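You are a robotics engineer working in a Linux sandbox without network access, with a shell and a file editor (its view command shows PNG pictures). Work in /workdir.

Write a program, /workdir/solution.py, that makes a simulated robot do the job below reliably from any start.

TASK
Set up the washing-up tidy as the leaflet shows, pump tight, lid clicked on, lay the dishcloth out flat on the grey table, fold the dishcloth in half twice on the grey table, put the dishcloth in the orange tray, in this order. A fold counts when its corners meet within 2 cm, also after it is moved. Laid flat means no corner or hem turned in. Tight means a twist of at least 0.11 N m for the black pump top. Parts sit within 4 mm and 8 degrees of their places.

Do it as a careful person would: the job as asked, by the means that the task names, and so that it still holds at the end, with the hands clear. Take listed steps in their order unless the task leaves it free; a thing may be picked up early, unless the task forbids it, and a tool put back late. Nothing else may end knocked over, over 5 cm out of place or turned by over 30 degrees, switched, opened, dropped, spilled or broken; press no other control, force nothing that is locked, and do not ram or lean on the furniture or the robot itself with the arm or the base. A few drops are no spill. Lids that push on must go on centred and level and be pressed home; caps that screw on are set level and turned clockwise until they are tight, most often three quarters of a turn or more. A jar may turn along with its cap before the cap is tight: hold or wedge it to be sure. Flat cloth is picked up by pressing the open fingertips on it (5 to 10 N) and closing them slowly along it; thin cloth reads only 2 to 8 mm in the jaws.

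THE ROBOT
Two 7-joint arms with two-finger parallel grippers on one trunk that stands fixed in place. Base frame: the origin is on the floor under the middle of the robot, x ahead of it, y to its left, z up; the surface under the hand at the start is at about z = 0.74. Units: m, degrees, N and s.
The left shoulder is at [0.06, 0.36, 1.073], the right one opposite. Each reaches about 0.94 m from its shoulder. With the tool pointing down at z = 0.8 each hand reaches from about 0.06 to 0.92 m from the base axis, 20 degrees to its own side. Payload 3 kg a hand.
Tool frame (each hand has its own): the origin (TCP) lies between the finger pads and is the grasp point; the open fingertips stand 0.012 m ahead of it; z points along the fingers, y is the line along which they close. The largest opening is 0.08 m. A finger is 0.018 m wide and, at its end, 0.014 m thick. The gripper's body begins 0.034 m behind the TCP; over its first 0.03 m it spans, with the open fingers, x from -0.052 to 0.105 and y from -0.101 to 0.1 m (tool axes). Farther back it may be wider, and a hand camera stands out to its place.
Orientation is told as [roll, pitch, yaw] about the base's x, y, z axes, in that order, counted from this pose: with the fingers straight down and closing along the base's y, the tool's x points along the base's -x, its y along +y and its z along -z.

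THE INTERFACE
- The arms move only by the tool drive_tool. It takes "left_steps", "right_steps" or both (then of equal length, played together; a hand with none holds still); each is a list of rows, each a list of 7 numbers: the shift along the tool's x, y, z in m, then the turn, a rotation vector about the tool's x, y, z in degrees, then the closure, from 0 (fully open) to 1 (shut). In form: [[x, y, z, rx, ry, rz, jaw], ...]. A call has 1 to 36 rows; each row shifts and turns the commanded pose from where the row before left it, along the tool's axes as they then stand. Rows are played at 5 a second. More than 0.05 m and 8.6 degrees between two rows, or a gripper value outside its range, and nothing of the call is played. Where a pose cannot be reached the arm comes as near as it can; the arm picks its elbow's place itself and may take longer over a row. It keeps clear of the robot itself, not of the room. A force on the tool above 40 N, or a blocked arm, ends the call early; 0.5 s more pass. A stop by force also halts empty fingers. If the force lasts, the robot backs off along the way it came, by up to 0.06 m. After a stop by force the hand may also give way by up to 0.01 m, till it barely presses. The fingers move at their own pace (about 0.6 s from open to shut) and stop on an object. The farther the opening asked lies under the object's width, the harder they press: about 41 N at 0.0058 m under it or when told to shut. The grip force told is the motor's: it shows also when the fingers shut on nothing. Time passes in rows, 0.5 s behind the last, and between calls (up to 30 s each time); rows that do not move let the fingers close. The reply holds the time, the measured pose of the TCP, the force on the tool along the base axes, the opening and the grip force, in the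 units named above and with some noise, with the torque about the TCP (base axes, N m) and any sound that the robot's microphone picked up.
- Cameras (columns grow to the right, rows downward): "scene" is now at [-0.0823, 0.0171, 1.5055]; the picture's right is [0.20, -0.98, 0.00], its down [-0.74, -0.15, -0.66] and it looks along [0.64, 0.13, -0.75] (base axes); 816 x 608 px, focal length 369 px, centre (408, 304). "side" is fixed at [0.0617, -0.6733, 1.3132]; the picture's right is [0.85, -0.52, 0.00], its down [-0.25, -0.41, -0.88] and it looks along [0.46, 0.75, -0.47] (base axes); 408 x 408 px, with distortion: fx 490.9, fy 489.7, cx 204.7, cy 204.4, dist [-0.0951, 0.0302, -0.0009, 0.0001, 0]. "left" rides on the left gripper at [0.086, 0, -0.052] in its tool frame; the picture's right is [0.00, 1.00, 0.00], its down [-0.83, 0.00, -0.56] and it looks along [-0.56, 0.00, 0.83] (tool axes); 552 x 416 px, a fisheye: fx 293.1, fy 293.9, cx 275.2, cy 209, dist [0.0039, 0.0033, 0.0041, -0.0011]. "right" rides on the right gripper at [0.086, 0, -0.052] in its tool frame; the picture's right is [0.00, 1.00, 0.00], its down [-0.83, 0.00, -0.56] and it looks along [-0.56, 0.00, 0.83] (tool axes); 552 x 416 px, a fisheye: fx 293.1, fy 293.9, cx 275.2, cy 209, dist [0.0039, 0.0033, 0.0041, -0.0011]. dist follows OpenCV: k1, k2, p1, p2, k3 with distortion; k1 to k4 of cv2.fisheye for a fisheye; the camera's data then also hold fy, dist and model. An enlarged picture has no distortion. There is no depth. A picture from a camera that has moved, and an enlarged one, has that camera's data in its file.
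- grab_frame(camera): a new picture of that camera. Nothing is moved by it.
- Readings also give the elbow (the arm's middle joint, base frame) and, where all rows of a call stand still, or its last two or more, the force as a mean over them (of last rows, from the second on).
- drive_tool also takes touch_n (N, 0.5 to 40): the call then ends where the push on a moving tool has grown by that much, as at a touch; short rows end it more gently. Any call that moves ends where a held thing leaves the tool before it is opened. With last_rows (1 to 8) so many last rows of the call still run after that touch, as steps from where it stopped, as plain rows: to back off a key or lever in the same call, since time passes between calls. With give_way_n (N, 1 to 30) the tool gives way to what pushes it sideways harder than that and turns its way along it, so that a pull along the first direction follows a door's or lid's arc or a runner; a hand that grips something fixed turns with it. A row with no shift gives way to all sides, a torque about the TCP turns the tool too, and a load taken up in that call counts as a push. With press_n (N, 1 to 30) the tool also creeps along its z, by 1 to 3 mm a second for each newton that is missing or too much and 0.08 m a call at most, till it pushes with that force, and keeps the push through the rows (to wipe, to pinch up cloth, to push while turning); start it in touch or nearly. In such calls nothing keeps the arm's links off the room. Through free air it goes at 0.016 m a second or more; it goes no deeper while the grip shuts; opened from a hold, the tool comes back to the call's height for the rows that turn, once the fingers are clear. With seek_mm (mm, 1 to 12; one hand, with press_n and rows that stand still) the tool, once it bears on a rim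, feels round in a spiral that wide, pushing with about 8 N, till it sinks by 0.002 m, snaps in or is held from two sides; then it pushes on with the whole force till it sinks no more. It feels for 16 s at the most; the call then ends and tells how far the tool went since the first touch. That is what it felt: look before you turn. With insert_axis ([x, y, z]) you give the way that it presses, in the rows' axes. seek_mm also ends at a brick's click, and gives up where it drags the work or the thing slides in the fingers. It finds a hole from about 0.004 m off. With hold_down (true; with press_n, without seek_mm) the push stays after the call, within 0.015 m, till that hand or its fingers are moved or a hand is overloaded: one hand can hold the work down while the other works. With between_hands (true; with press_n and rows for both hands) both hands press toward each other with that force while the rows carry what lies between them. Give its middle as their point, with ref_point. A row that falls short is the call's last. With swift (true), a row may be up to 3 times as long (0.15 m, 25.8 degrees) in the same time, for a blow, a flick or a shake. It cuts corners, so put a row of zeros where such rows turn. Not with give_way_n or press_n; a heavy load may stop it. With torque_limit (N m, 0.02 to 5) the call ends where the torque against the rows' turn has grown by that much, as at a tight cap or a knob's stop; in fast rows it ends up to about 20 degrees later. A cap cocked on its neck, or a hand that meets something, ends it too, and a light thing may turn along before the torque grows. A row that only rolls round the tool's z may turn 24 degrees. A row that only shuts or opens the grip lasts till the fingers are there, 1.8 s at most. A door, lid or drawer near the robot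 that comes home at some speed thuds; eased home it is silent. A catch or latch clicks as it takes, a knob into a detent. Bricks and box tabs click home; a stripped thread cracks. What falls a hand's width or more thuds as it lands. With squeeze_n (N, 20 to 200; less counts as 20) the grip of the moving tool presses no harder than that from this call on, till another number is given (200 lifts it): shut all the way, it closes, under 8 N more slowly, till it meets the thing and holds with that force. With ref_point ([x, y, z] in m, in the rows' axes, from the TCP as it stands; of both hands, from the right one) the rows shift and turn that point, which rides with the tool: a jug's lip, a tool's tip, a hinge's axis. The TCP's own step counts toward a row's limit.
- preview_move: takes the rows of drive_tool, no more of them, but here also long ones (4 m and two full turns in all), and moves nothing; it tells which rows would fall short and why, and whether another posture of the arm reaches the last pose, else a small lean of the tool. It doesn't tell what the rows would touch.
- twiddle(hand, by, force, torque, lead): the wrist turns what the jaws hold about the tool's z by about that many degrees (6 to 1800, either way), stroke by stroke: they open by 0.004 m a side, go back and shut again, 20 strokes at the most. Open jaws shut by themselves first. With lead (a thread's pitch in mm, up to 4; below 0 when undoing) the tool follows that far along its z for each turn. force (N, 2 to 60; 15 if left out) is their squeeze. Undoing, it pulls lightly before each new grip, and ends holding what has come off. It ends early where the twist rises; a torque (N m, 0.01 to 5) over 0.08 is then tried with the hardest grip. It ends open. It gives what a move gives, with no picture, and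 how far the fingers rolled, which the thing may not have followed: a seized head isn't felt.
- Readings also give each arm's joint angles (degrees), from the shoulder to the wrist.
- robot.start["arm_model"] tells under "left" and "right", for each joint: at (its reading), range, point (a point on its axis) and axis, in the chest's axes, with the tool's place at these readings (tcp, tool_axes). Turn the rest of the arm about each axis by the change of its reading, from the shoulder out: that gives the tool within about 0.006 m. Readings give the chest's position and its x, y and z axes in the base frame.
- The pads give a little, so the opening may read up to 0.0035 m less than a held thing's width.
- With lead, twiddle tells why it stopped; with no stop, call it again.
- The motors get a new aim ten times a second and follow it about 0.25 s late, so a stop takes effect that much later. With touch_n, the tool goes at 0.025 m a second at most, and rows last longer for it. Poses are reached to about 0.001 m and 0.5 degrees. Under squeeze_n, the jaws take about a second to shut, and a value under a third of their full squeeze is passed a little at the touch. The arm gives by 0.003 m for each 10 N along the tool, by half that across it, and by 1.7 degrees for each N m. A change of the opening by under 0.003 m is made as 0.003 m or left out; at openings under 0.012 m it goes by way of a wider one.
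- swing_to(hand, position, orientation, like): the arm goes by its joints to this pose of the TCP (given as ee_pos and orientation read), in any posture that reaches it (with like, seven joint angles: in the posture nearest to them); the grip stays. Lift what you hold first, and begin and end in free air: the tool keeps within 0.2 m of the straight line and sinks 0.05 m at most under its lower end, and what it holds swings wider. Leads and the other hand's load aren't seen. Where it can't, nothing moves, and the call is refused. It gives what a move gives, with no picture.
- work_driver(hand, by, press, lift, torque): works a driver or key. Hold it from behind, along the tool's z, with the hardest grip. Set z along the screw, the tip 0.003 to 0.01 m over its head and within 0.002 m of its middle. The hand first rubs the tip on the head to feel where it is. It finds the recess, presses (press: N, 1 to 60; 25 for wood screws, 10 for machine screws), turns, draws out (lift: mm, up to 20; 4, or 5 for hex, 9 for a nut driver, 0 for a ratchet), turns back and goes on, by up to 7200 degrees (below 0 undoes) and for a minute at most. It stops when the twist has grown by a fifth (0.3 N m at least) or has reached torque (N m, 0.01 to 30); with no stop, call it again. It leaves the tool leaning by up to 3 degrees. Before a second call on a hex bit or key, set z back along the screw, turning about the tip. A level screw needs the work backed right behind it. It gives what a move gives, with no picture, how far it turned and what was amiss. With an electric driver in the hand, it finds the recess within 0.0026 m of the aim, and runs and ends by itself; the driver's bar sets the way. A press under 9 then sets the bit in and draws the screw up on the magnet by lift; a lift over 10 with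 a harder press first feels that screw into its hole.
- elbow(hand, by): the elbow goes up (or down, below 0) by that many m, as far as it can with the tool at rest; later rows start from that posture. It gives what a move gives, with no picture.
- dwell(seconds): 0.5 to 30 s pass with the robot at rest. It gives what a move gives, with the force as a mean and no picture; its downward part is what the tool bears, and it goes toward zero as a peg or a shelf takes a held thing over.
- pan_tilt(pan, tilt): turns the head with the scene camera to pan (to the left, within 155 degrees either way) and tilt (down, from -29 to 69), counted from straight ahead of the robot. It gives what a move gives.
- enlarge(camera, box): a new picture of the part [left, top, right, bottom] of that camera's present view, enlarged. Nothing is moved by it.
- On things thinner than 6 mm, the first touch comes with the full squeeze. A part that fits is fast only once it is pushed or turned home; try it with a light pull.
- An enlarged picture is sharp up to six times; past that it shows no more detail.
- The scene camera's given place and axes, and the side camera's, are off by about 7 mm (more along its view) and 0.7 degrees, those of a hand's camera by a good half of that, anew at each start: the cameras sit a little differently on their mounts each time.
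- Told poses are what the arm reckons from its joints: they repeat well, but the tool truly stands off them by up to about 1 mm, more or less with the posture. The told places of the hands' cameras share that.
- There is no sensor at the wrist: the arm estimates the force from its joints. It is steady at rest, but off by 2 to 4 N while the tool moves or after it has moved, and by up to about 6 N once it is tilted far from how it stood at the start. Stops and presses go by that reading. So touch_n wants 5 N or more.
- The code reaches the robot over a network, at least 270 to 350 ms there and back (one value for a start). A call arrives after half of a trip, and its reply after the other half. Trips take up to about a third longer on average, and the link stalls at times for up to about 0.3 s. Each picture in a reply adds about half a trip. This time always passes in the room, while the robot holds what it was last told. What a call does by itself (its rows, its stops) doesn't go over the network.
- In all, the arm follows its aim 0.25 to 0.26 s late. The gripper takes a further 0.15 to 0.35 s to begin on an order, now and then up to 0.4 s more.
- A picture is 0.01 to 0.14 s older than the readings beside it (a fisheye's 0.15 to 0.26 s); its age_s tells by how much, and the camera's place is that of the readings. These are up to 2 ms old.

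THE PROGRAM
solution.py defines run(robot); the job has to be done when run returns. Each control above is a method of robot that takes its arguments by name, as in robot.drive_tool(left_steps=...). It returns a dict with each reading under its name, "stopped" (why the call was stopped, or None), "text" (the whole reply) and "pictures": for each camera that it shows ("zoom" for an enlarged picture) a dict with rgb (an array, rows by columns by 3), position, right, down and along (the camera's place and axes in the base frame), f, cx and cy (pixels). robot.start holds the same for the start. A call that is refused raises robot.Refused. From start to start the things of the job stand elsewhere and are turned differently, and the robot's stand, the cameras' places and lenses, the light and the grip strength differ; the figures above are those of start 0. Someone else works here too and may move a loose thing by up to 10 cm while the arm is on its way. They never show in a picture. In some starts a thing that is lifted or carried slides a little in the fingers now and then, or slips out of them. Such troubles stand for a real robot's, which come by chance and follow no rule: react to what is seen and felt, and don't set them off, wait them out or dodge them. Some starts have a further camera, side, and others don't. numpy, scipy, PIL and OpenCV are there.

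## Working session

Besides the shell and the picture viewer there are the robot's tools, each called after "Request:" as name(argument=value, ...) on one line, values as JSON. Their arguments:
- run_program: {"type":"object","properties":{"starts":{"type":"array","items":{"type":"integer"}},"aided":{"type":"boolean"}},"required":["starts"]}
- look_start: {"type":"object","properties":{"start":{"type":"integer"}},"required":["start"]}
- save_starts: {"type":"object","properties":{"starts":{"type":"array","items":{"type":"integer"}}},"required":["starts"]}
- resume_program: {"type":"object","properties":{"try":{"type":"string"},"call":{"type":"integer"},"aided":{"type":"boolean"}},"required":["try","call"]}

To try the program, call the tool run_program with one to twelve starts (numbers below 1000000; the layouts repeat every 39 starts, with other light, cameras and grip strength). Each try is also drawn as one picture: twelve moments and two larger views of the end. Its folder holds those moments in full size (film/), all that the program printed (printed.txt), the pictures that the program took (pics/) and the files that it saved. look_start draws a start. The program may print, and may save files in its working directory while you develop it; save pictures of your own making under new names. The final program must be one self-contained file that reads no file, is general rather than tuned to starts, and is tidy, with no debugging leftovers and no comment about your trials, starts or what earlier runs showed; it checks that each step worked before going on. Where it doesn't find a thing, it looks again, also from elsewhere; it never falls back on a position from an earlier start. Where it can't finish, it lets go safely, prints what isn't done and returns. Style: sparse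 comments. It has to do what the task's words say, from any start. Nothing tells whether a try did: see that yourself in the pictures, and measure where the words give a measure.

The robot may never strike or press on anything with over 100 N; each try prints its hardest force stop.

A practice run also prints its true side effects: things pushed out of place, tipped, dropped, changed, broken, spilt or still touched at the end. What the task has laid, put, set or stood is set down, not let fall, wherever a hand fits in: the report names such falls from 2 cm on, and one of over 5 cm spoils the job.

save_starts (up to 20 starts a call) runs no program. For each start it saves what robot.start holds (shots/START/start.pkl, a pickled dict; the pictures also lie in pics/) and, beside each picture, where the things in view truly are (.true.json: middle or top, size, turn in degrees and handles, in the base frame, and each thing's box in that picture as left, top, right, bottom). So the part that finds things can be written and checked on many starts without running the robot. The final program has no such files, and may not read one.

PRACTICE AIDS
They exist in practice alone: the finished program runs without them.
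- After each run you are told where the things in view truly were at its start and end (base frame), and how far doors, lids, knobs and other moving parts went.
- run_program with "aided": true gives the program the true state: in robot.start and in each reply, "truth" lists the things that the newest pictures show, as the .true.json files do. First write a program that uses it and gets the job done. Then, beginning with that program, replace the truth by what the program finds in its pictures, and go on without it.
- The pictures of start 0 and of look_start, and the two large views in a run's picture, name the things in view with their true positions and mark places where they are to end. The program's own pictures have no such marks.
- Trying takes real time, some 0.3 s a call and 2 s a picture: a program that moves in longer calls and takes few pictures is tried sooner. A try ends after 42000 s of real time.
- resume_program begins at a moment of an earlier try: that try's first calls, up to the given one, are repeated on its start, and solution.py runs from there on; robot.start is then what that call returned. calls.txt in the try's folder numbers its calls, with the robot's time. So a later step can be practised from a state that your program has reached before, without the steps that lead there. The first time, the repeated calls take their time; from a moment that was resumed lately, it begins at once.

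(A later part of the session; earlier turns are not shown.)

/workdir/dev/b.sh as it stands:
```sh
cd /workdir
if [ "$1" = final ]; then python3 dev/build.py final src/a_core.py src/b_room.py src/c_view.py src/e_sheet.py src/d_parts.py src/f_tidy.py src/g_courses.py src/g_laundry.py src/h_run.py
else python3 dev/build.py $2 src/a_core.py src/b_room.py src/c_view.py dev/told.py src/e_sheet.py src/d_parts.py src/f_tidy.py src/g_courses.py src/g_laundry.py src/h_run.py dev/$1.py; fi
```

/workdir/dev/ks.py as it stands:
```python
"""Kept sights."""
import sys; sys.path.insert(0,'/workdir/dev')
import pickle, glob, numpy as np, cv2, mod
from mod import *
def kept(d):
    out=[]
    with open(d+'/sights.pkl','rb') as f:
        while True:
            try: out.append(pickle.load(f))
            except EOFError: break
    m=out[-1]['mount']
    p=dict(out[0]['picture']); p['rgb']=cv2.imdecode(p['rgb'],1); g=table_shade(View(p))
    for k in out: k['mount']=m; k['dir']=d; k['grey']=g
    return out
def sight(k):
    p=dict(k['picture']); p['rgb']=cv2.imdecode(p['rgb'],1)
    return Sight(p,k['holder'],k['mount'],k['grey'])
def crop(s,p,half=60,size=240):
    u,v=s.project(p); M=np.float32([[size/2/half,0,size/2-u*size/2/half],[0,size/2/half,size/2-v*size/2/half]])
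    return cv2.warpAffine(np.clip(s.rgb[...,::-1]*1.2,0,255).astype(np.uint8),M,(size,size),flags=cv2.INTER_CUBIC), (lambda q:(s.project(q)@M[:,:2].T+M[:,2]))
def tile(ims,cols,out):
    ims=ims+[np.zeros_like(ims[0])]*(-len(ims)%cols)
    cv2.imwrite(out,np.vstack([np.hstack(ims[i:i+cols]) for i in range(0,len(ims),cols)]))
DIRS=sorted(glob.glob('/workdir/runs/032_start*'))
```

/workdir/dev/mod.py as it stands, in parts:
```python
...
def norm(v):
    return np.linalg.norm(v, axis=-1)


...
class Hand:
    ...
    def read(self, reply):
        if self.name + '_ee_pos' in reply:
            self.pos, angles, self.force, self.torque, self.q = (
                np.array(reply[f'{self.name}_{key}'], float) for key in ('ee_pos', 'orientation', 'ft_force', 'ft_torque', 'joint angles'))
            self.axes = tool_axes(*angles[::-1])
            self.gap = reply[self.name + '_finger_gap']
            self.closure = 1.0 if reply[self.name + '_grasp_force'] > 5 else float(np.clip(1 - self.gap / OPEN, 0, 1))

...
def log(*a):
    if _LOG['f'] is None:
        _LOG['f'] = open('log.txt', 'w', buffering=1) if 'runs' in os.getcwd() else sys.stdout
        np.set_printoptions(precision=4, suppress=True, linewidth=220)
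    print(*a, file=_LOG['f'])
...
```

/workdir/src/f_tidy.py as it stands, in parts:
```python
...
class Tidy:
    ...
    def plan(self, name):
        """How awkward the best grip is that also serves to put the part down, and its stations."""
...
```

```bash
cd /workdir; for f in folds.py f1.py s3.py s2.py fp.py h.sh; do echo "#### $f"; cat dev/$f; done; sed -n 1,200p dev/told.py; ls runs | tail -60 | tr '\n' ' '; df -h /workdir | tail -1
```

```text
#### folds.py
"""Sights taken for check_shape, with the truth."""
from ks import *
import re,os
def shapes(runs):
    out=[]
    for r in runs:
        for d in sorted(glob.glob('/workdir/runs/%s_start*'%r)):
            if not os.path.exists(d+'/sights.pkl'): continue
            K={k['n']:k for k in kept(d)}; n=0; prev=None
            for l in open(d+'/log.txt'):
                m=re.match(r'\s+#(\d+) ',l)
                if m: n=int(m.group(1))
                if l.startswith(('FOLD','STOW')): prev=l.split()[0]
                m=re.search(r'SHAPE sides \[(.*?)\] errors \[(.*?)\]',l)
                if m:
                    s,e=(np.array(x.split(),float) for x in m.groups()); k=K[n]
                    k['stage']=2 if prev=='STOW' else 0 if s.max()>230 else 1; k['errors']=e; k['name']=d.split('/')[-1].replace('start','')
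                    k['C']=np.array(k['truth']['dishcloth']['own_corners']); D=norm(k['C'][:,None]-k['C'])*1000
                    k['gap']=D.max() if k['stage'] else max(sorted([D[0,1],D[1,2],D[2,3],D[3,0]])[:2])
                    out.append(k)
    return out
def view(k):
    p=dict(k['picture']); p['rgb']=cv2.imdecode(p['rgb'],1); return View(p,k['holder'],k['mount'])
if __name__=='__main__':
    S=shapes(sys.argv[1:]); pickle.dump(S,open('/tmp/shapes.pkl','wb')); print(len(S))
#### f1.py
from folds import *
S=pickle.load(open('/tmp/shapes.pkl','rb')); ims=[]
for st in (0,1):
  ks=sorted([k for k in S if k['stage']==st],key=lambda k:-k['gap'])[:5]
  for k in ks:
    v=view(k); c=at_height(k['C'].mean(0),TABLE+0.003); o=Outline(v,c); g=ground_grid(o.centre,0.16,0.0008)
    im=np.clip(v.sample(g)[...,::-1]*1.4,0,255).astype(np.uint8)[:400,:400].copy()
    for q in k['C']:
        p=v.on_plane(v.project(q),TABLE+0.003); cv2.circle(im,(int((g[0,0,1]-p[1])/0.0008),int((g[0,0,0]-p[0])/0.0008)),2,(0,0,255),-1)
    cv2.putText(im,'%s %.0f'%(k['name'],k['gap']),(5,20),0,0.6,(0,255,255),2); ims.append(im)
tile(ims,5,'/tmp/a.png')
#### s3.py
import re,glob,numpy as np,sys
rows={0:[],1:[],2:[]}
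for f in sorted(glob.glob('/workdir/runs/0[2-9]*_start*/log.txt')):
    if int(f.split('/')[3][:3])<int(sys.argv[1]): continue
    last=None;k=0;prev=None
    for l in open(f):
        if l.startswith('CLOTH'): last=l
        if l.startswith(('FOLD','STOW')): prev=l.split()[0]
        m=re.search(r'SHAPE sides \[(.*?)\] errors \[(.*?)\].*fill ([\d.]+)',l)
        if m:
            s,e=(np.array(x.split(),float) for x in m.groups()[:2]); d=list(map(float,re.search(r'\| (\d+) (\d+) (\d+) (\d+) max (\d+)',last).groups()))
            k=2 if prev=='STOW' else 0 if s.max()>230 else 1
            true=max(sorted(d[:4])[:2]) if k==0 else d[4]
            rows[k].append((true,np.abs(e).max(),e,float(m.group(3)),f.split('/')[3]))
for k,r in rows.items():
    print('stage',k,len(r),'err pct',np.percentile([x[1] for x in r],[50,80,95]),'true pct',np.percentile([x[0] for x in r],[50,80,95]))
    for x in sorted(r,key=lambda x:-x[0]):
        if x[0]>13 or x[1]>8: print('  ',x[0],x[2],x[3],x[4])
#### s2.py
import re,glob,sys,numpy as np
np.set_printoptions(suppress=True,linewidth=200)
for f in sorted(glob.glob('/workdir/runs/0[23][0-9]_start*/log.txt')):
    if f.split('/')[3][:3] not in sys.argv[1:]: continue
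    prev=None; out=[]; held=False; kind=None
    for l in open(f):
        if l.startswith(('FOLD','STOW')): kind=l[:4]; held=False
        if l.startswith(('TROUBLE','TURN','SPREAD')): kind=None
        if 'PLAN both' in l: plan=re.findall(r'\), (\d+)\)',l)
        if 'HELD' in l: held=True
        if l.startswith('CLOTH'):
            C=np.array([list(map(float,g.split())) for g in re.findall(r'\(([-\d ]+)\)',l)])
            if kind=='FOLD' and held:
                o=np.argsort(prev[:,0]); near,far=o[:2],o[2:]
                if np.ptp(prev[:,1])>100:
                    near=near[np.argsort(-prev[near,1])]; far=far[np.argsort(-prev[far,1])]
                    out.append('F1 L%s R%s t%s'%((C[near[0]]-C[far[0]]).astype(int),(C[near[1]]-C[far[1]]).astype(int),','.join(plan)))
                else: out.append('F2 %s t%s max %.0f'%((C[near].mean(0)-C[far].mean(0)).round().astype(int),','.join(plan),np.linalg.norm(C[:,None]-C,axis=-1).max()))
                kind=None
            prev=C
    if out: print(f.split('/')[3],re.sub(' +',' ',' | '.join(out)))
#### fp.py
"""fp.py RUN start...: pictures of the looks from the first fold on."""
import sys,re,cv2,numpy as np
rows=[]
for n in sys.argv[2:]:
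    d='/workdir/runs/%s_start%s/'%(sys.argv[1],n); L=open(d+'log.txt').read().split('\n')
    i=next(i for i,l in enumerate(L) if l.startswith('FOLD'))
    C=[l for l in L[i:] if l.startswith('CLOTH')][:6]; ims=[]
    for l in C:
        k=int(l.split()[1]); im=cv2.imread(d+'top%02d.jpg'%k)[50:410,50:410]; cv2.putText(im,'%s %d'%(n,k),(5,20),0,0.6,(0,255,255),2); ims.append(cv2.resize(im,(320,320)))
        print(n,re.sub(' +',' ',re.sub(r'share.*top','top',l))[6:])
    rows.append(np.hstack(ims+[0*ims[0]]*(6-len(ims))))
cv2.imwrite('/tmp/a.png',np.vstack(rows))
#### h.sh
sh /workdir/dev/g.sh $1 | sed -E 's/\([-0-9 ]+\) \([-0-9 ]+\) \([-0-9 ]+\) \([-0-9 ]+\) \| //; s/the dishcloth does not slide to the edge of the table/NOSLIDE/; s/TURN OVER \[[^]]*\]/TURN/; s/0\.00([0-9])/\1/g; s/(flaws \[[^]]*\]) \[[^]]*\]/\1/; s/ +/ /g' | awk '{ if (NF<=7) {skip++; last=$0} else { if (skip>1) printf("(+%d) ",skip); else if (skip==1) printf("(+1) "); skip=0; print } }' | cut -c1-190
NAMES = {'tidy base': 'base', 'brown soap bottle': 'bottle', 'black pump top': 'pump', 'pump block': 'block', 'brush dish': 'dish',
         'round pot brush': 'brush', 'steel tin': 'tin', 'wooden tin lid': 'lid', 'orange tray': 'tray', 'tidy leaflet': 'leaflet'}


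def told(name, pose, fit, guess=None):
    t = {NAMES.get(k): v for k, v in _LOG['truth'].items()}.get('base' if 'well' in name else name)
    s = '   SEEN %s fit %.2f at %s yaw %.0f' % (name, fit, pose.pos.round(4), bearing(pose.axes[:, 0 if pose.axes[2, 2] > 0.7 else 2]))
    if guess is not None: s += ' moved %s' % ((pose.pos - guess.pos)[:2] * 1000).round(1)
    if t:
        c = np.array(t['centre'])
        if 'well' in name: c = c + WELLS[name.split()[0]][0] * heading(t['yaw'])
        p = on(pose, (0.0085, 0, 0.045)) if name == 'pump' else pose.pos
        s += ' err %s true yaw %.0f tilt %.0f foot %.3f' % (((p - c)[:2] * 1000).round(1), t['yaw'], t['tilt'], t['foot_top_z'][0])
    log(s)


def true_cloth():
    c = _LOG['truth'].get('dishcloth')
    return (np.array(c['own_corners']), c['lies_open'], c['top_z']) if c else (np.zeros((4, 3)), 0, 0)


def told_cloth(outline):
    C, op, top = true_cloth()
    _LOG['pic'] = _LOG.get('pic', 0) + 1
    D = norm(C[:, None] - C) * 1000
    log('CLOTH %d share %.2f open %.2f top %.0f' % (_LOG['pic'], outline.share, op, 1000 * (top - TABLE)), ' '.join('(%3.0f %4.0f %2.0f)' % tuple(q) for q in 1000 * (C - TABLE * UP)),
        '| %.0f %.0f %.0f %.0f max %.0f' % (D[0, 1], D[1, 2], D[2, 3], D[3, 0], D.max()), '' if outline.whole else 'CUT')
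    if 'runs' not in os.getcwd(): return
    im = np.clip(outline.image[..., ::-1] * 1.3, 0, 255).astype(np.uint8).copy()
    px = lambda p: (int((outline.grid[0, 0, 1] - p[1]) * 1000), int((outline.grid[0, 0, 0] - p[0]) * 1000))
    if op:
        for i, c in enumerate(C): cv2.circle(im, px(c), 2, (0, 0, 255), -1); cv2.putText(im, str(i), px(c), 0, 0.6, (0, 255, 255))
    _LOG['im'], _LOG['px'] = im, px
    mark()


def mark(*points, text=''):
    if 'im' not in _LOG: return
    for p in points: cv2.circle(_LOG['im'], _LOG['px'](p), 9, (255, 0, 255), 2)
    if text: _LOG['line'] = (_LOG['pic'], _LOG['line'][1] + 1 if _LOG.get('line', (0,))[0] == _LOG['pic'] else 0); cv2.putText(_LOG['im'], text, (80, 520 - 26 * _LOG['line'][1]), 0, 0.8, (0, 255, 255), 2)
    cv2.imwrite('top%02d.jpg' % _LOG['pic'], _LOG['im'][70:530, 70:530])


def told_offer(quad, count, goal):
    C = true_cloth()[0]
    near = [C[norm((C - q)[:, :2]).argmin()] for q in quad[:count]]
    log('   offer off', np.round((quad[:count, 0] - goal[0]) * 1000, 1), 'y %.0f' % (1000 * (quad[:count, 1].mean() - goal[1])), 'true - seen', [np.round((c - q) * 1000).tolist() for c, q in zip(near, quad)])
033_start2035 033_start2036 033_start2037 033_start2038 033_start2040 034_start2067 034_start2068 034_start2069 034_start2070 034_start2071 034_start2072 034_start2073 034_start2074 034_start2075 034_start2076 034_start2077 034_start2079 035_start1053 035_start1054 035_start1055 035_start1056 035_start1057 035_start1058 035_start1059 035_start1060 035_start1061 035_start1062 035_start1063 035_start1064 036_start1055 037_start1055 038_start157 038_start158 038_start159 038_start161 038_start162 038_start164 038_start166 038_start167 038_start168 038_start171 038_start173 038_start174 039_start171 040_start171 041_start168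 042_start168 043_start168 044_start1054 044_start1056 044_start1057 044_start1058 044_start1059 044_start1060 044_start1062 044_start1063 044_start1064 044_start1066 044_start1068 044_start1070 /dev/vda        252G  4.9G   77G   6% /
```

```bash
cd /workdir; cat src/c_view.py; grep -n "def find_cloth" -A32 src/d_parts.py; cat dev/build.py; ls dev
```

```text
# ---------------------------------------------------------------- pictures

LENS_AT = vec(0.086, 0, -0.052)
CLEAR_SIGHT = unit(vec(-0.375, 0, 0.927))  # middle of what a hand camera sees past the fingers


class View:
    """A picture and its camera; `mount` corrects the camera's place and turn in the frame `holder`."""

    def __init__(self, picture, holder=np.eye(3), mount=np.zeros(6)):
        self.rgb = np.asarray(picture['rgb'], np.float32)
        self.told = Pose(vec(picture['position']), Rotation.from_matrix(np.c_[picture['right'], picture['down'], picture['along']]).as_matrix())
        self.focal = vec(picture['f'], picture.get('fy', picture['f']))
        self.centre = vec(picture['cx'], picture['cy'])
        self.fisheye = np.r_[1, picture['dist']][::-1] if picture.get('model') == 'fisheye' else None
        self.holder = holder
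        self.correct(mount)

    def correct(self, mount):
        self.pos = self.told.pos + self.holder @ mount[:3]
        self.axes = spin(self.holder @ mount[3:]) @ self.told.axes

    def project(self, points):
        d = (points - self.pos) @ self.axes
        if self.fisheye is None:
            return self.centre + self.focal * d[..., :2] / np.maximum(d[..., 2:], 1e-6)
        off = np.maximum(norm(d[..., :2]), 1e-9)
        angle = np.arctan2(off, d[..., 2])
        return self.centre + self.focal * d[..., :2] * (angle * np.polyval(self.fisheye, angle ** 2) / off)[..., None]

    def rays(self, pixels):
        flat = (pixels - self.centre) / self.focal
        depth = np.ones(flat.shape[:-1])
        if self.fisheye is not None:
            angle = off = np.maximum(norm(flat), 1e-9)
            for _ in range(4):
                angle = off / np.polyval(self.fisheye, angle ** 2)
            depth = off / np.tan(angle)
        return unit(np.concatenate([flat, depth[..., None]], -1)) @ self.axes.T

    def on_plane(self, pixels, z):
        rays = self.rays(pixels)
        return self.pos + rays * ((z - self.pos[2]) / rays[..., 2])[..., None]

    def shows(self, points):
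        pixels = self.project(points)
        return pixels.min() > 8 and (self.rgb.shape[1::-1] - pixels).min() > 8

    def sample(self, points, image=None):
        pixels = self.project(points).astype(np.float32)
        return cv2.remap(self.rgb if image is None else image, pixels[..., 0], pixels[..., 1], cv2.INTER_LINEAR)


def disc(radius):
    return cv2.getStructuringElement(cv2.MORPH_ELLIPSE, (2 * radius + 1,) * 2)


def ground_grid(centre, half, step, yaw=0.0):
    """Points of a level square, rows running against its x and columns against its y."""
    line = -np.arange(-half, half + step / 2, step)
    return centre + line[:, None, None] * heading(yaw) + line[None, :, None] * heading(yaw + 90)


def viewpoints(target, distance, leans=(0, 10, 20), yaws=np.arange(-180, 180, 15.0)):
    options = []
    for lean in leans:
        for yaw in yaws:
            axes = tool_axes(yaw, 22 - lean)
            options.append((target - axes @ (distance * CLEAR_SIGHT + LENS_AT), axes, abs(lean - leans[0]) / 10, None))
    return options
260:    def find_cloth(self, centre):
261-        room = self.room
262-        places = [centre] + [vec(room.front + x, room.wall - y, TABLE) for y in (0.55, 0.75, 0.3) for x in (0.3, 0.05)]
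263-        for _ in range(8):
264-            centre = places.pop(0) if places else centre
265-            try:
266-                outline = Outline(self.visit(centre, 0.47, (0, 10, 20, 30)), centre)
267-            except Trouble:
268-                continue
269-            room.cloth = outline.spheres()
270-            told_cloth(outline)  #DEV
271-            if outline.whole:
272-                return outline
273-            places.insert(0, outline.centre)
274-        raise Trouble('cannot find the dishcloth')
275-
276-    def survey(self, calibrate=False):
277-        """Finds the base and the parts that are not yet in it, from three sides."""
278-        room = self.room
279-        lost = [name for name in ('base', 'bottle', 'dish', 'tin', 'lid', 'block', 'brush', 'pump') if name not in room.fitted]
280-        for inset, yaws in ((0.25, (0, 80, -150)), (0.4, (-45, 45, -110)), (0.18, (-20, 110, -90))):
281-            centre, sights = vec(room.front + 0.23, room.wall - inset, TABLE), []
282-            for distance, leans, yaw in zip((0.5, 0.46, 0.46), ((0, 10, 20), (15, 5, 25), (10, 0, 20)), yaws):
283-                try:
284-                    sights.append(self.visit(centre, distance, leans, yaw + np.array([0, 15, -15, 30, -30])))
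285-                except Trouble:
286-                    continue
287-            if len(sights) < 1 + calibrate:
288-                continue
289-            if calibrate:
290-                self.find_parts(sights, lost, centre)
291-                self.calibrate(sights)
292-            lost, calibrate = self.find_parts(sights, lost, centre), False
"""build.py [final] parts...: concatenates src parts into solution.py (or dev/mod.py with 'mod')."""
import sys,re
args=sys.argv[1:]
final='final' in args; mod='mod' in args
parts=[a for a in args if a not in('final','mod')]
out=[]
for i,p in enumerate(parts):
    s=open('/workdir/'+p).read().strip('\n')
    if final:
        s=re.sub(r'(?ms)^ *#DEV\{.*?#DEV\}\n?','',s)
        s='\n'.join(l for l in s.split('\n') if '#DEV' not in l).replace(' as e:',':')
    out.append(s)
    if i==0 and not final: out.append(open('/workdir/dev/devhead.py').read())
open('/workdir/dev/mod.py' if mod else '/workdir/solution.py','w').write('\n\n\n'.join(out)+'\n')
__pycache__
aided.py
asm0.py
b.sh
build.py
bx.sh
c1.py
c1b.py
c2.py
c3.py
c4.py
cl0.py
cl1.py
cl2.py
cl3.py
cl4.py
data.py
devhead.py
ds.py
e_sheet_old.py
exp1.py
f1.py
fake.py
fits.py
folds.py
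fp.py
g.sh
g1.py
h.sh
inh.py
k1.py
k2.py
keep.py
kin0.py
ks.py
lay.py
lay2.py
lay3.py
lg.sh
lib0.py
mod.py
mounts.pkl
mv.py
obs0.pkl
obs1.pkl
p1.py
p2.py
p3.py
p4.py
p5.py
p6.py
p7.py
p8.py
p9.py
pic.py
plan_view.py
ps.py
q.py
q1.py
q10.py
q2.py
q3.py
q4.py
q5.py
q6.py
q7.py
q8.py
q9.py
r_asm.py
r_cloth.py
r_exp.py
r_lie.py
r_mix.py
r_res.py
r_scoop.py
rec.py
res.txt
s1.py
s2.py
s3.py
s4.py
s5.py
seen.pkl
sh1.py
sheet.py
short.py
surveys.py
t1.py
t2.py
t3.py
told.py
tr.py
truth.py
tw.py
tw2.py
tw3.py
v
v1.py
v10.py
v11.py
v12.py
v13.py
v14.py
v15.py
v16.py
v17.py
v18.py
v19.py
v2.py
v20.py
v21.py
v22.py
v23.py
v24.py
v3.py
v4.py
v5.py
v6.py
v7.py
v8.py
v9.py
vd.py
x.py
x0.py
x1.py
x2.py
y1.py
y2.py
z1.py
z10.py
z11.py
z12.py
z13.py
z14.py
z15.py
z16.py
z2.py
z3.py
z4.py
z5.py
z6.py
z7.py
z8.py
z9.py
```

```bash
cd /workdir; sed -i "s#runs/0\[23\]\[0-9\]_start#runs/[0-9][0-9][0-9]_start#" dev/s2.py; sh dev/b.sh r_mix mod; cd dev; python3 s2.py 028 029 030 031 032 035 038; python3 s3.py 28; python3 folds.py 028 029 030 031 032 035 036 037 038 041 042 043; python3 f1.py
```

```text
028_start0 F1 L[-4 -6 1] R[-9 -1 1] t | F2 [ 0 -4 2] t max 11
028_start11 F1 L[-7 2 4] R[-4 5 8] t | F2 [-1 -6 11] t max 17
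028_start12 F1 L[-21 -4 13] R[-18 1 0] t | F1 L[-14 -9 5] R[-4 2 1] t | F2 [-16 -8 18] t max 29
028_start14 F1 L[-6 1 5] R[-1 3 2] t | F2 [-48 -68 1] t max 132 | F1 L[-9 -1 5] R[-8 3 8] t | F2 [-12 -18 1] t max 31
028_start19 F1 L[-2 0 5] R[-2 -2 8] t | F2 [-12 -46 2] t max 129
028_start2 F1 L[-9 1 0] R[-7 3 8] t | F2 [ 0 -6 2] t max 16
028_start4 F1 L[-2 -2 3] R[-3 1 1] t | F2 [-37 -44 3] t max 114 | F1 L[-6 -4 1] R[-5 3 7] t | F2 [-19 -8 6] t max 32
028_start8 F1 L[-1 1 2] R[1 4 1] t | F2 [-4 -2 5] t max 10
029_start43 F1 L[-2 -7 2] R[-6 1 2] t25,25 | F2 [ 4 -4 2] t25,25 max 10
029_start44 F1 L[-5 -6 2] R[-4 0 4] t25,25 | F2 [-6 -2 4] t25,25 max 11
029_start46 F1 L[-4 -6 2] R[-7 -4 12] t25,25 | F2 [ 4 -8 6] t25,25 max 17
029_start48 F1 L[-6 -2 10] R[-2 4 4] t25,25 | F2 [ 0 -2 4] t25,25 max 9
029_start51 F1 L[-3 -1 5] R[-4 3 5] t0,12
029_start53 F1 L[-3 -3 1] R[-6 2 14] t25,25 | F2 [ 3 -2 3] t25,25 max 9
029_start54 F1 L[-11 -3 -2] R[-11 2 7] t25,25
029_start55 F1 L[ 0 -7 1] R[-8 -3 3] t25,25 | F2 [-2 -1 6] t25,25 max 9
029_start58 F1 L[-7 -5 9] R[-8 -1 8] t25,25 | F2 [ 2 -7 2] t25,25 max 14
030_start84 F1 L[ 1 -3 2] R[-3 -1 6] t25,25 | F2 [ 2 -4 3] t25,25 max 8
030_start88 F1 L[-15 2 11] R[-5 4 2] t25,25 | F2 [ 6 -15 4] t12,25 max 28
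030_start91 F1 L[-2 -3 2] R[-2 7 9] t25,25 | F2 [-4 -2 7] t25,25 max 19
030_start93 F1 L[ 13 -28 0] R[-1 -4 4] t12,25 | F2 [-4 -8 6] t12,25 max 14
030_start96 F1 L[ 0 -3 2] R[-5 -4 1] t25,25 | F2 [ 4 -10 4] t12,25 max 15
031_start118 F1 L[1 0 2] R[ 1 -1 4] t25,25 | F2 [0 1 4] t12,25 max 6
031_start119 F1 L[ 0 -1 1] R[5 4 3] t25,25 | F2 [ 0 -1 3] t12,25 max 6
031_start90 F1 L[-1 3 3] R[-8 -1 1] t0,12 | F2 [-4 6 3] t12,25 max 14
035_start1053 F1 L[-4 2 3] R[-2 4 2] t25,25 | F2 [1 0 2] t25,25 max 9
035_start1054 F1 L[-13 9 -4] R[1 6 4] t25,25 | F2 [0 4 2] t12,25 max 25
035_start1055 F1 L[-2 -3 4] R[1 0 2] t25,25 | F2 [ 0 -2 4] t12,25 max 7
035_start1056 F1 L[1 1 2] R[-1 0 2] t12,25 | F2 [ 2 -1 6] t12,25 max 9
035_start1057 F1 L[-2 0 2] R[-6 2 2] t25,25 | F2 [0 2 2] t25,25 max 7
035_start1058 F1 L[-3 4 0] R[1 1 6] t25,25 | F2 [-1 0 3] t25,25 max 10
035_start1059 F1 L[-1 -3 2] R[-1 1 8] t25,25 | F2 [-2 7 4] t25,25 max 11 | F1 L[-2 1 1] R[1 1 7] t25,25 | F2 [-6 0 4] t25,25 max 10
035_start1060 F1 L[ 0 -6 6] R[-2 5 2] t25,25 | F2 [-2 0 7] t25,25 max 15
035_start1061 F1 L[-7 2 0] R[-7 5 0] t25,25 | F2 [-3 -4 9] t0,25 max 17
035_start1062 F1 L[-2 -1 2] R[-1 1 2] t25,25 | F2 [ 1 -1 2] t25,25 max 6
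035_start1063 F1 L[-13 2 5] R[-5 1 2] t25,25 | F2 [ 3 -14 6] t12,25 max 28
035_start1064 F1 L[-2 0 2] R[-1 -1 4] t25,25 | F2 [-2 1 4] t12,25 max 7
038_start157 F1 L[-7 3 0] R[0 4 4] t25,25 | F2 [0 0 3] t12,25 max 8
038_start158 F1 L[-6 2 3] R[-3 3 2] t25,25 | F2 [ 2 -4 4] t12,25 max 12
038_start159 F1 L[ 3 -1 1] R[-1 -1 4] t25,25 | F2 [ 3 -2 4] t12,25 max 8
038_start161 F1 L[2 2 3] R[5 2 3] t25,25 | F2 [3 0 4] t25,25 max 9
038_start162 F1 L[-1 -2 8] R[1 3 0] t0,25 | F2 [-2 0 4] t25,25 max 8
038_start164 F1 L[ 0 -6 4] R[-1 1 5] t25,25 | F2 [-1 2 6] t25,0 max 13
038_start166 F1 L[-5 -1 1] R[1 3 3] t25,25 | F2 [ 1 -2 4] t12,25 max 11
038_start167 F1 L[-2 0 1] R[ 0 -1 5] t25,25 | F2 [0 2 4] t12,25 max 7
038_start168 F1 L[-2 2 10] R[23 20 3] t12,12 | F2 [-2 16 2] t25,25 max 36
038_start173 F1 L[-2 1 0] R[-2 0 3] t25,25 | F2 [-6 4 2] t12,25 max 10
stage 0 51 err pct [ 5.  7. 11.] true pct [ 8. 12. 22.]
   31.0 [ 3. -1.  4. -1.] 1.01 030_start93
   31.0 [ 3.  5. 17.  2.] 1.01 038_start168
   25.0 [13.  7. -6.  8.] 1.01 028_start12
   19.0 [2. 0. 8. 2.] 1.01 030_start88
   17.0 [8. 0. 1. 3.] 1.01 028_start12
   16.0 [ 4. -2.  9.  2.] 1.01 035_start1054
   15.0 [ 5.  0.  3. -2.] 1.01 029_start53
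   14.0 [ 3.  0.  3. -0.] 1.01 029_start46
   14.0 [2. 0. 5. 0.] 1.01 035_start1063
   8.0 [ 4.  2. 11. -1.] 1.01 028_start14
   8.0 [10. -1. 11. -1.] 1.01 031_start90
   6.0 [4. 1. 9. 2.] 1.01 038_start161
stage 1 50 err pct [ 6.    7.   12.55] true pct [11.  21.8 78.9]
   132.0 [ 2.  2. -1. -3.] 1.02 028_start14
   129.0 [ 17.  36.   2. -36.] 1.01 028_start19
   114.0 [ 4. -2. -2.  1.] 1.02 028_start4
   36.0 [-8.  2. 15. -3.] 1.0 038_start168
   32.0 [ 7. -1.  4.  4.] 1.01 028_start4
   31.0 [ 1. -2. -3.  3.] 1.02 028_start14
   29.0 [ 3. -2.  5.  2.] 1.01 028_start12
   28.0 [ 7. -6. -2. -2.] 1.01 030_start88
   28.0 [ 4. -6.  2. -0.] 1.02 035_start1063
   25.0 [ 6. -7. 13.  7.] 1.0 035_start1054
   21.0 [-2. -0. -2. -1.] 1.02 037_start1055
   19.0 [ 4.  3.  1. -6.] 1.02 030_start91
   17.0 [ 8.  2.  0. -2.] 1.01 028_start11
   17.0 [ 6. -1.  2.  5.] 1.01 029_start46
   17.0 [ 1. -1.  1.  3.] 1.01 035_start1061
   16.0 [10. -1. -4.  1.] 1.01 028_start2
   15.0 [ 4.  4. 12. -1.] 1.01 030_start96
   15.0 [ 2.  2.  4. -1.] 1.01 035_start1060
   14.0 [ 5. -7.  3.  5.] 1.01 029_start58
   14.0 [ 5.  6.  4. -3.] 1.02 030_start93
   14.0 [4. 1. 6. 1.] 1.01 031_start90
   11.0 [ 3.  4. 11.  0.] 1.01 035_start1059
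stage 2 43 err pct [4. 5. 7.] true pct [13. 20. 30.]
   216.0 [ 41. -29.  72.   8.] 0.97 028_start4
   212.0 [ 38. -12.  76.  12.] 0.95 028_start14
   30.0 [-1. -1. -1.  2.] 1.01 028_start14
   30.0 [ 1. -4. -3.  4.] 1.01 028_start4
   29.0 [-0. -2. -2.  2.] 1.01 028_start12
   27.0 [-2. -2. -5. -1.] 1.0 035_start1054
   24.0 [-2. -5.  3.  4.] 1.01 030_start88
   23.0 [-5. -5.  3. -0.] 1.02 035_start1063
   20.0 [-2. -3.  1.  5.] 1.01 029_start46
   20.0 [-3.  0. -1. -1.] 1.02 035_start1055
   19.0 [-4.  1. -2. -2.] 1.02 031_start118
   18.0 [-0. -2. -3.  0.] 1.01 031_start90
   18.0 [-1. -3.  1.  5.] 1.0 035_start1061
   18.0 [-3. -2. -2. -1.] 1.01 035_start1064
   17.0 [-0.  1.  2. -4.] 1.01 030_start91
   17.0 [-2. -0. -3. -4.] 1.01 035_start1060
   17.0 [-0. -4. -3.  3.] 1.01 038_start164
   16.0 [-4. -2.  0. -1.] 1.01 028_start11
   15.0 [-5. -5.  2. -1.] 1.02 028_start2
66
```

```bash
cd /workdir; cat > dev/s6.py <<'E'
"""s6.py RUN...: corners after fold 2, at the edge, and after stowing (relative to the lowest)."""
import re,glob,sys,numpy as np
np.set_printoptions(suppress=True,linewidth=200)
for f in sorted(glob.glob('/workdir/runs/[0-9][0-9][0-9]_start*/log.txt')):
    if f.split('/')[3][:3] not in sys.argv[1:]: continue
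    L=open(f).read().split('\n'); idx=[i for i,l in enumerate(L) if l.startswith('STOW')]
    if not idx: continue
    cl=lambda ls:[np.array([list(map(float,g.split())) for g in re.findall(r'\(([-\d ]+)\)',l)]) for l in ls if l.startswith('CLOTH')]
    before=cl(L[:idx[-1]])[-1]; after=cl(L[idx[-1]:]); held=[l for l in L[idx[-1]:] if 'HELD' in l]; plan=[l for l in L[idx[-1]:] if 'PLAN' in l]
    m=lambda C:np.linalg.norm(C[:,None]-C,axis=-1).max()
    o=np.argsort(before[:,2]); C=after[-1][o]
    print(f.split('/')[3].replace('start',''),'%2.0f'%m(before),' '.join('%2.0f'%m(c) for c in after),'| z',C[:,2].astype(int),'xy',(C-C[0])[1:,:2].astype(int).tolist(),held[-1].split('HELD')[1] if held else '',plan[-1].split('PLAN')[1][:18])
E
python3 dev/s6.py 029 030 031 035 037 038
```

```text
029_43 10 10  9 | z [5 7 9 9] xy [[5, -1], [8, 1], [5, -1]]  [0.0046]  right 1.5 (np.flo
029_44 11 12 12 | z [ 5  9 11 11] xy [[3, 0], [9, -6], [4, -10]]  [0.0043]  right 1.4 (np.flo
029_46 17 22 20 | z [ 5  9 13 13] xy [[5, 4], [15, 10], [8, 5]]  [0.0042]  right 1.2 (np.flo
029_48  9 18 11 | z [ 5  7  9 11] xy [[3, -2], [6, -1], [0, -9]]  [0.0042]  right 2.1 (np.flo
029_53  9 10  9 | z [ 5  8  9 10] xy [[5, 2], [6, 5], [3, 1]]  [0.0043]  right 1.3 (np.flo
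029_55  9 15 10 | z [ 5  6 10 11] xy [[8, 2], [5, -2], [2, -4]]  [0.0045]  right 1.5 (np.flo
029_58 14 16 13 | z [ 5  7  8 10] xy [[4, 3], [10, 7], [5, 0]]  [0.0043]  right 1.1 (np.flo
030_84  8 11 10 | z [ 5  8 12 12] xy [[1, 2], [7, 3], [4, -2]]  [0.0044]  strokes 0.3 0 -12
030_88 28 29 24 | z [ 5 14 15 16] xy [[-4, 5], [-3, 4], [14, 16]]  [0.0043]  dish 2.4 -10.0 0.
030_91 19 20 17 | z [ 5 11 12 15] xy [[3, -6], [-2, -3], [-7, -12]]  [0.0043]  relay 0.034 [0.60
030_93 13 15 12 | z [ 7  9 12 13] xy [[2, 6], [-1, -5], [3, 1]]  [0.004]  strokes 0.2 0 50
031_118  6  9 19 | z [ 5  6  8 10] xy [[-9, 14], [-10, 16], [-12, 12]]  [0.0045]  right 2.8 -48.807
031_119  6  9  8 | z [ 9  9 11 12] xy [[-4, -2], [-3, 1], [-7, -2]]  [0.0048]  right 3.6 -50.680
031_90 14 14 18 | z [ 8  9 10 12] xy [[6, 3], [-2, -4], [-5, -11]]  [0.0042]  lid 1.5 0.0 0.018
035_1053  9  9 10 | z [ 5  7  9 10] xy [[2, -4], [4, -1], [-4, -7]]  [0.0042]  right 1.4 -42.518
035_1054 25 24 27 | z [ 5  5  7 12] xy [[16, 16], [13, 11], [19, 18]]  [0.0036]  right 3.5 -44.313
035_1055  7 11 20 | z [ 5  8 10 14] xy [[-12, 13], [-10, 13], [-15, 10]]  [0.0046]  right 3.2 -50.961
035_1056  8 17 17  7  7  7  9 59 60 59 243 243 244 244 245 244 246 246 247 247 226 246 251 251 253 69 70 93 113 113 113 113 114 114 256 312 319 310 377 | z [14  4  8 39] xy [[-264, -12], [-242, -283], [33, -241]]  [0.0031, 0.0049]  right 1.2 (array(
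035_1057  7  8 10 | z [5 7 8 9] xy [[5, -3], [-1, -3], [-4, -6]]  [0.0042]  right 1.5 -45.172
035_1058 10 15 10 | z [ 7  8  9 11] xy [[-1, -2], [2, 0], [-1, -9]]  [0.0046]  right 1.4 -18.867
035_1059 10 18 13 | z [ 5 12 12 15] xy [[2, 0], [1, -10], [6, -5]]  [0.0043]  right 1.3 -29.851
035_1060 15 20 17 | z [ 5  8  7 19] xy [[2, -1], [1, -1], [3, -10]]  [0.0041]  right 1.2 -18.050
035_1061 17 17 18 | z [ 5  7 13 17] xy [[2, -2], [-6, -11], [6, 2]]  [0.0043]  right 1.4 -38.191
035_1062  6 10  7 | z [ 5  7  8 10] xy [[1, -1], [3, 1], [-1, -4]]  [0.0044]  right 1.4 -34.799
035_1063 28 28 23 | z [ 5 16 16 18] xy [[-3, 5], [-5, 1], [12, 14]]  [0.0042]  right 2.8 -35.185
035_1064  7  9 18 | z [ 5  9 10 10] xy [[-9, 12], [-15, 6], [-11, 13]]  [0.0042]  right 2.8 -41.037
038_157  8 13 11 | z [ 5  9 11 11] xy [[1, -4], [2, -4], [-5, -8]]  [0.0045]  right 1.6 -47.389
038_158 12 13 13 | z [ 5  7  9 11] xy [[4, -5], [10, -2], [-1, -9]]  [0.0045]  right 2.2 -50.557
038_159  8  8  7 | z [ 5  9 11 12] xy [[1, 1], [1, 3], [0, -2]]  [0.0042]  right 1.3 -28.844
038_161  9 10 10 | z [ 5  8 10 11] xy [[-2, 0], [-2, 5], [0, -5]]  [0.0041]  right 1.4 -20.760
038_162  8  9  9 | z [ 8  8 10 15] xy [[-1, -3], [0, -3], [-2, -6]]  [0.0043]  right 1.3 -29.853
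038_164 13 13 17 | z [ 5  9 10 18] xy [[-1, 2], [-6, 0], [-10, -4]]  [0.0061]  right 1.4 -40.235
038_166 11 11 13 | z [ 5  7  9 12] xy [[0, -2], [-4, -8], [4, 2]]  [0.0046]  right 1.4 -37.215
038_167  7  8  9 | z [ 5 11 11 13] xy [[2, 0], [-6, -4], [-3, 1]]  [0.0043]  right 1.6 -40.116
038_168 39 39 40 40 40 40 38 38 39 54 53 50 60 58 36 38 46 147 178 188 168 175 174 186 187 189 195 196 299 305 317 426 425 428 430 | z [14  6  8  1] xy [[-325, -282], [1, -268], [-328, -13]]  [0.0018, 0.0018]  left 0.2 -30
038_173 10 12 11 13 | z [ 5  8  9 10] xy [[2, -1], [-2, -6], [-6, -11]]  [0.0043]  right 1.4 -40.453
```

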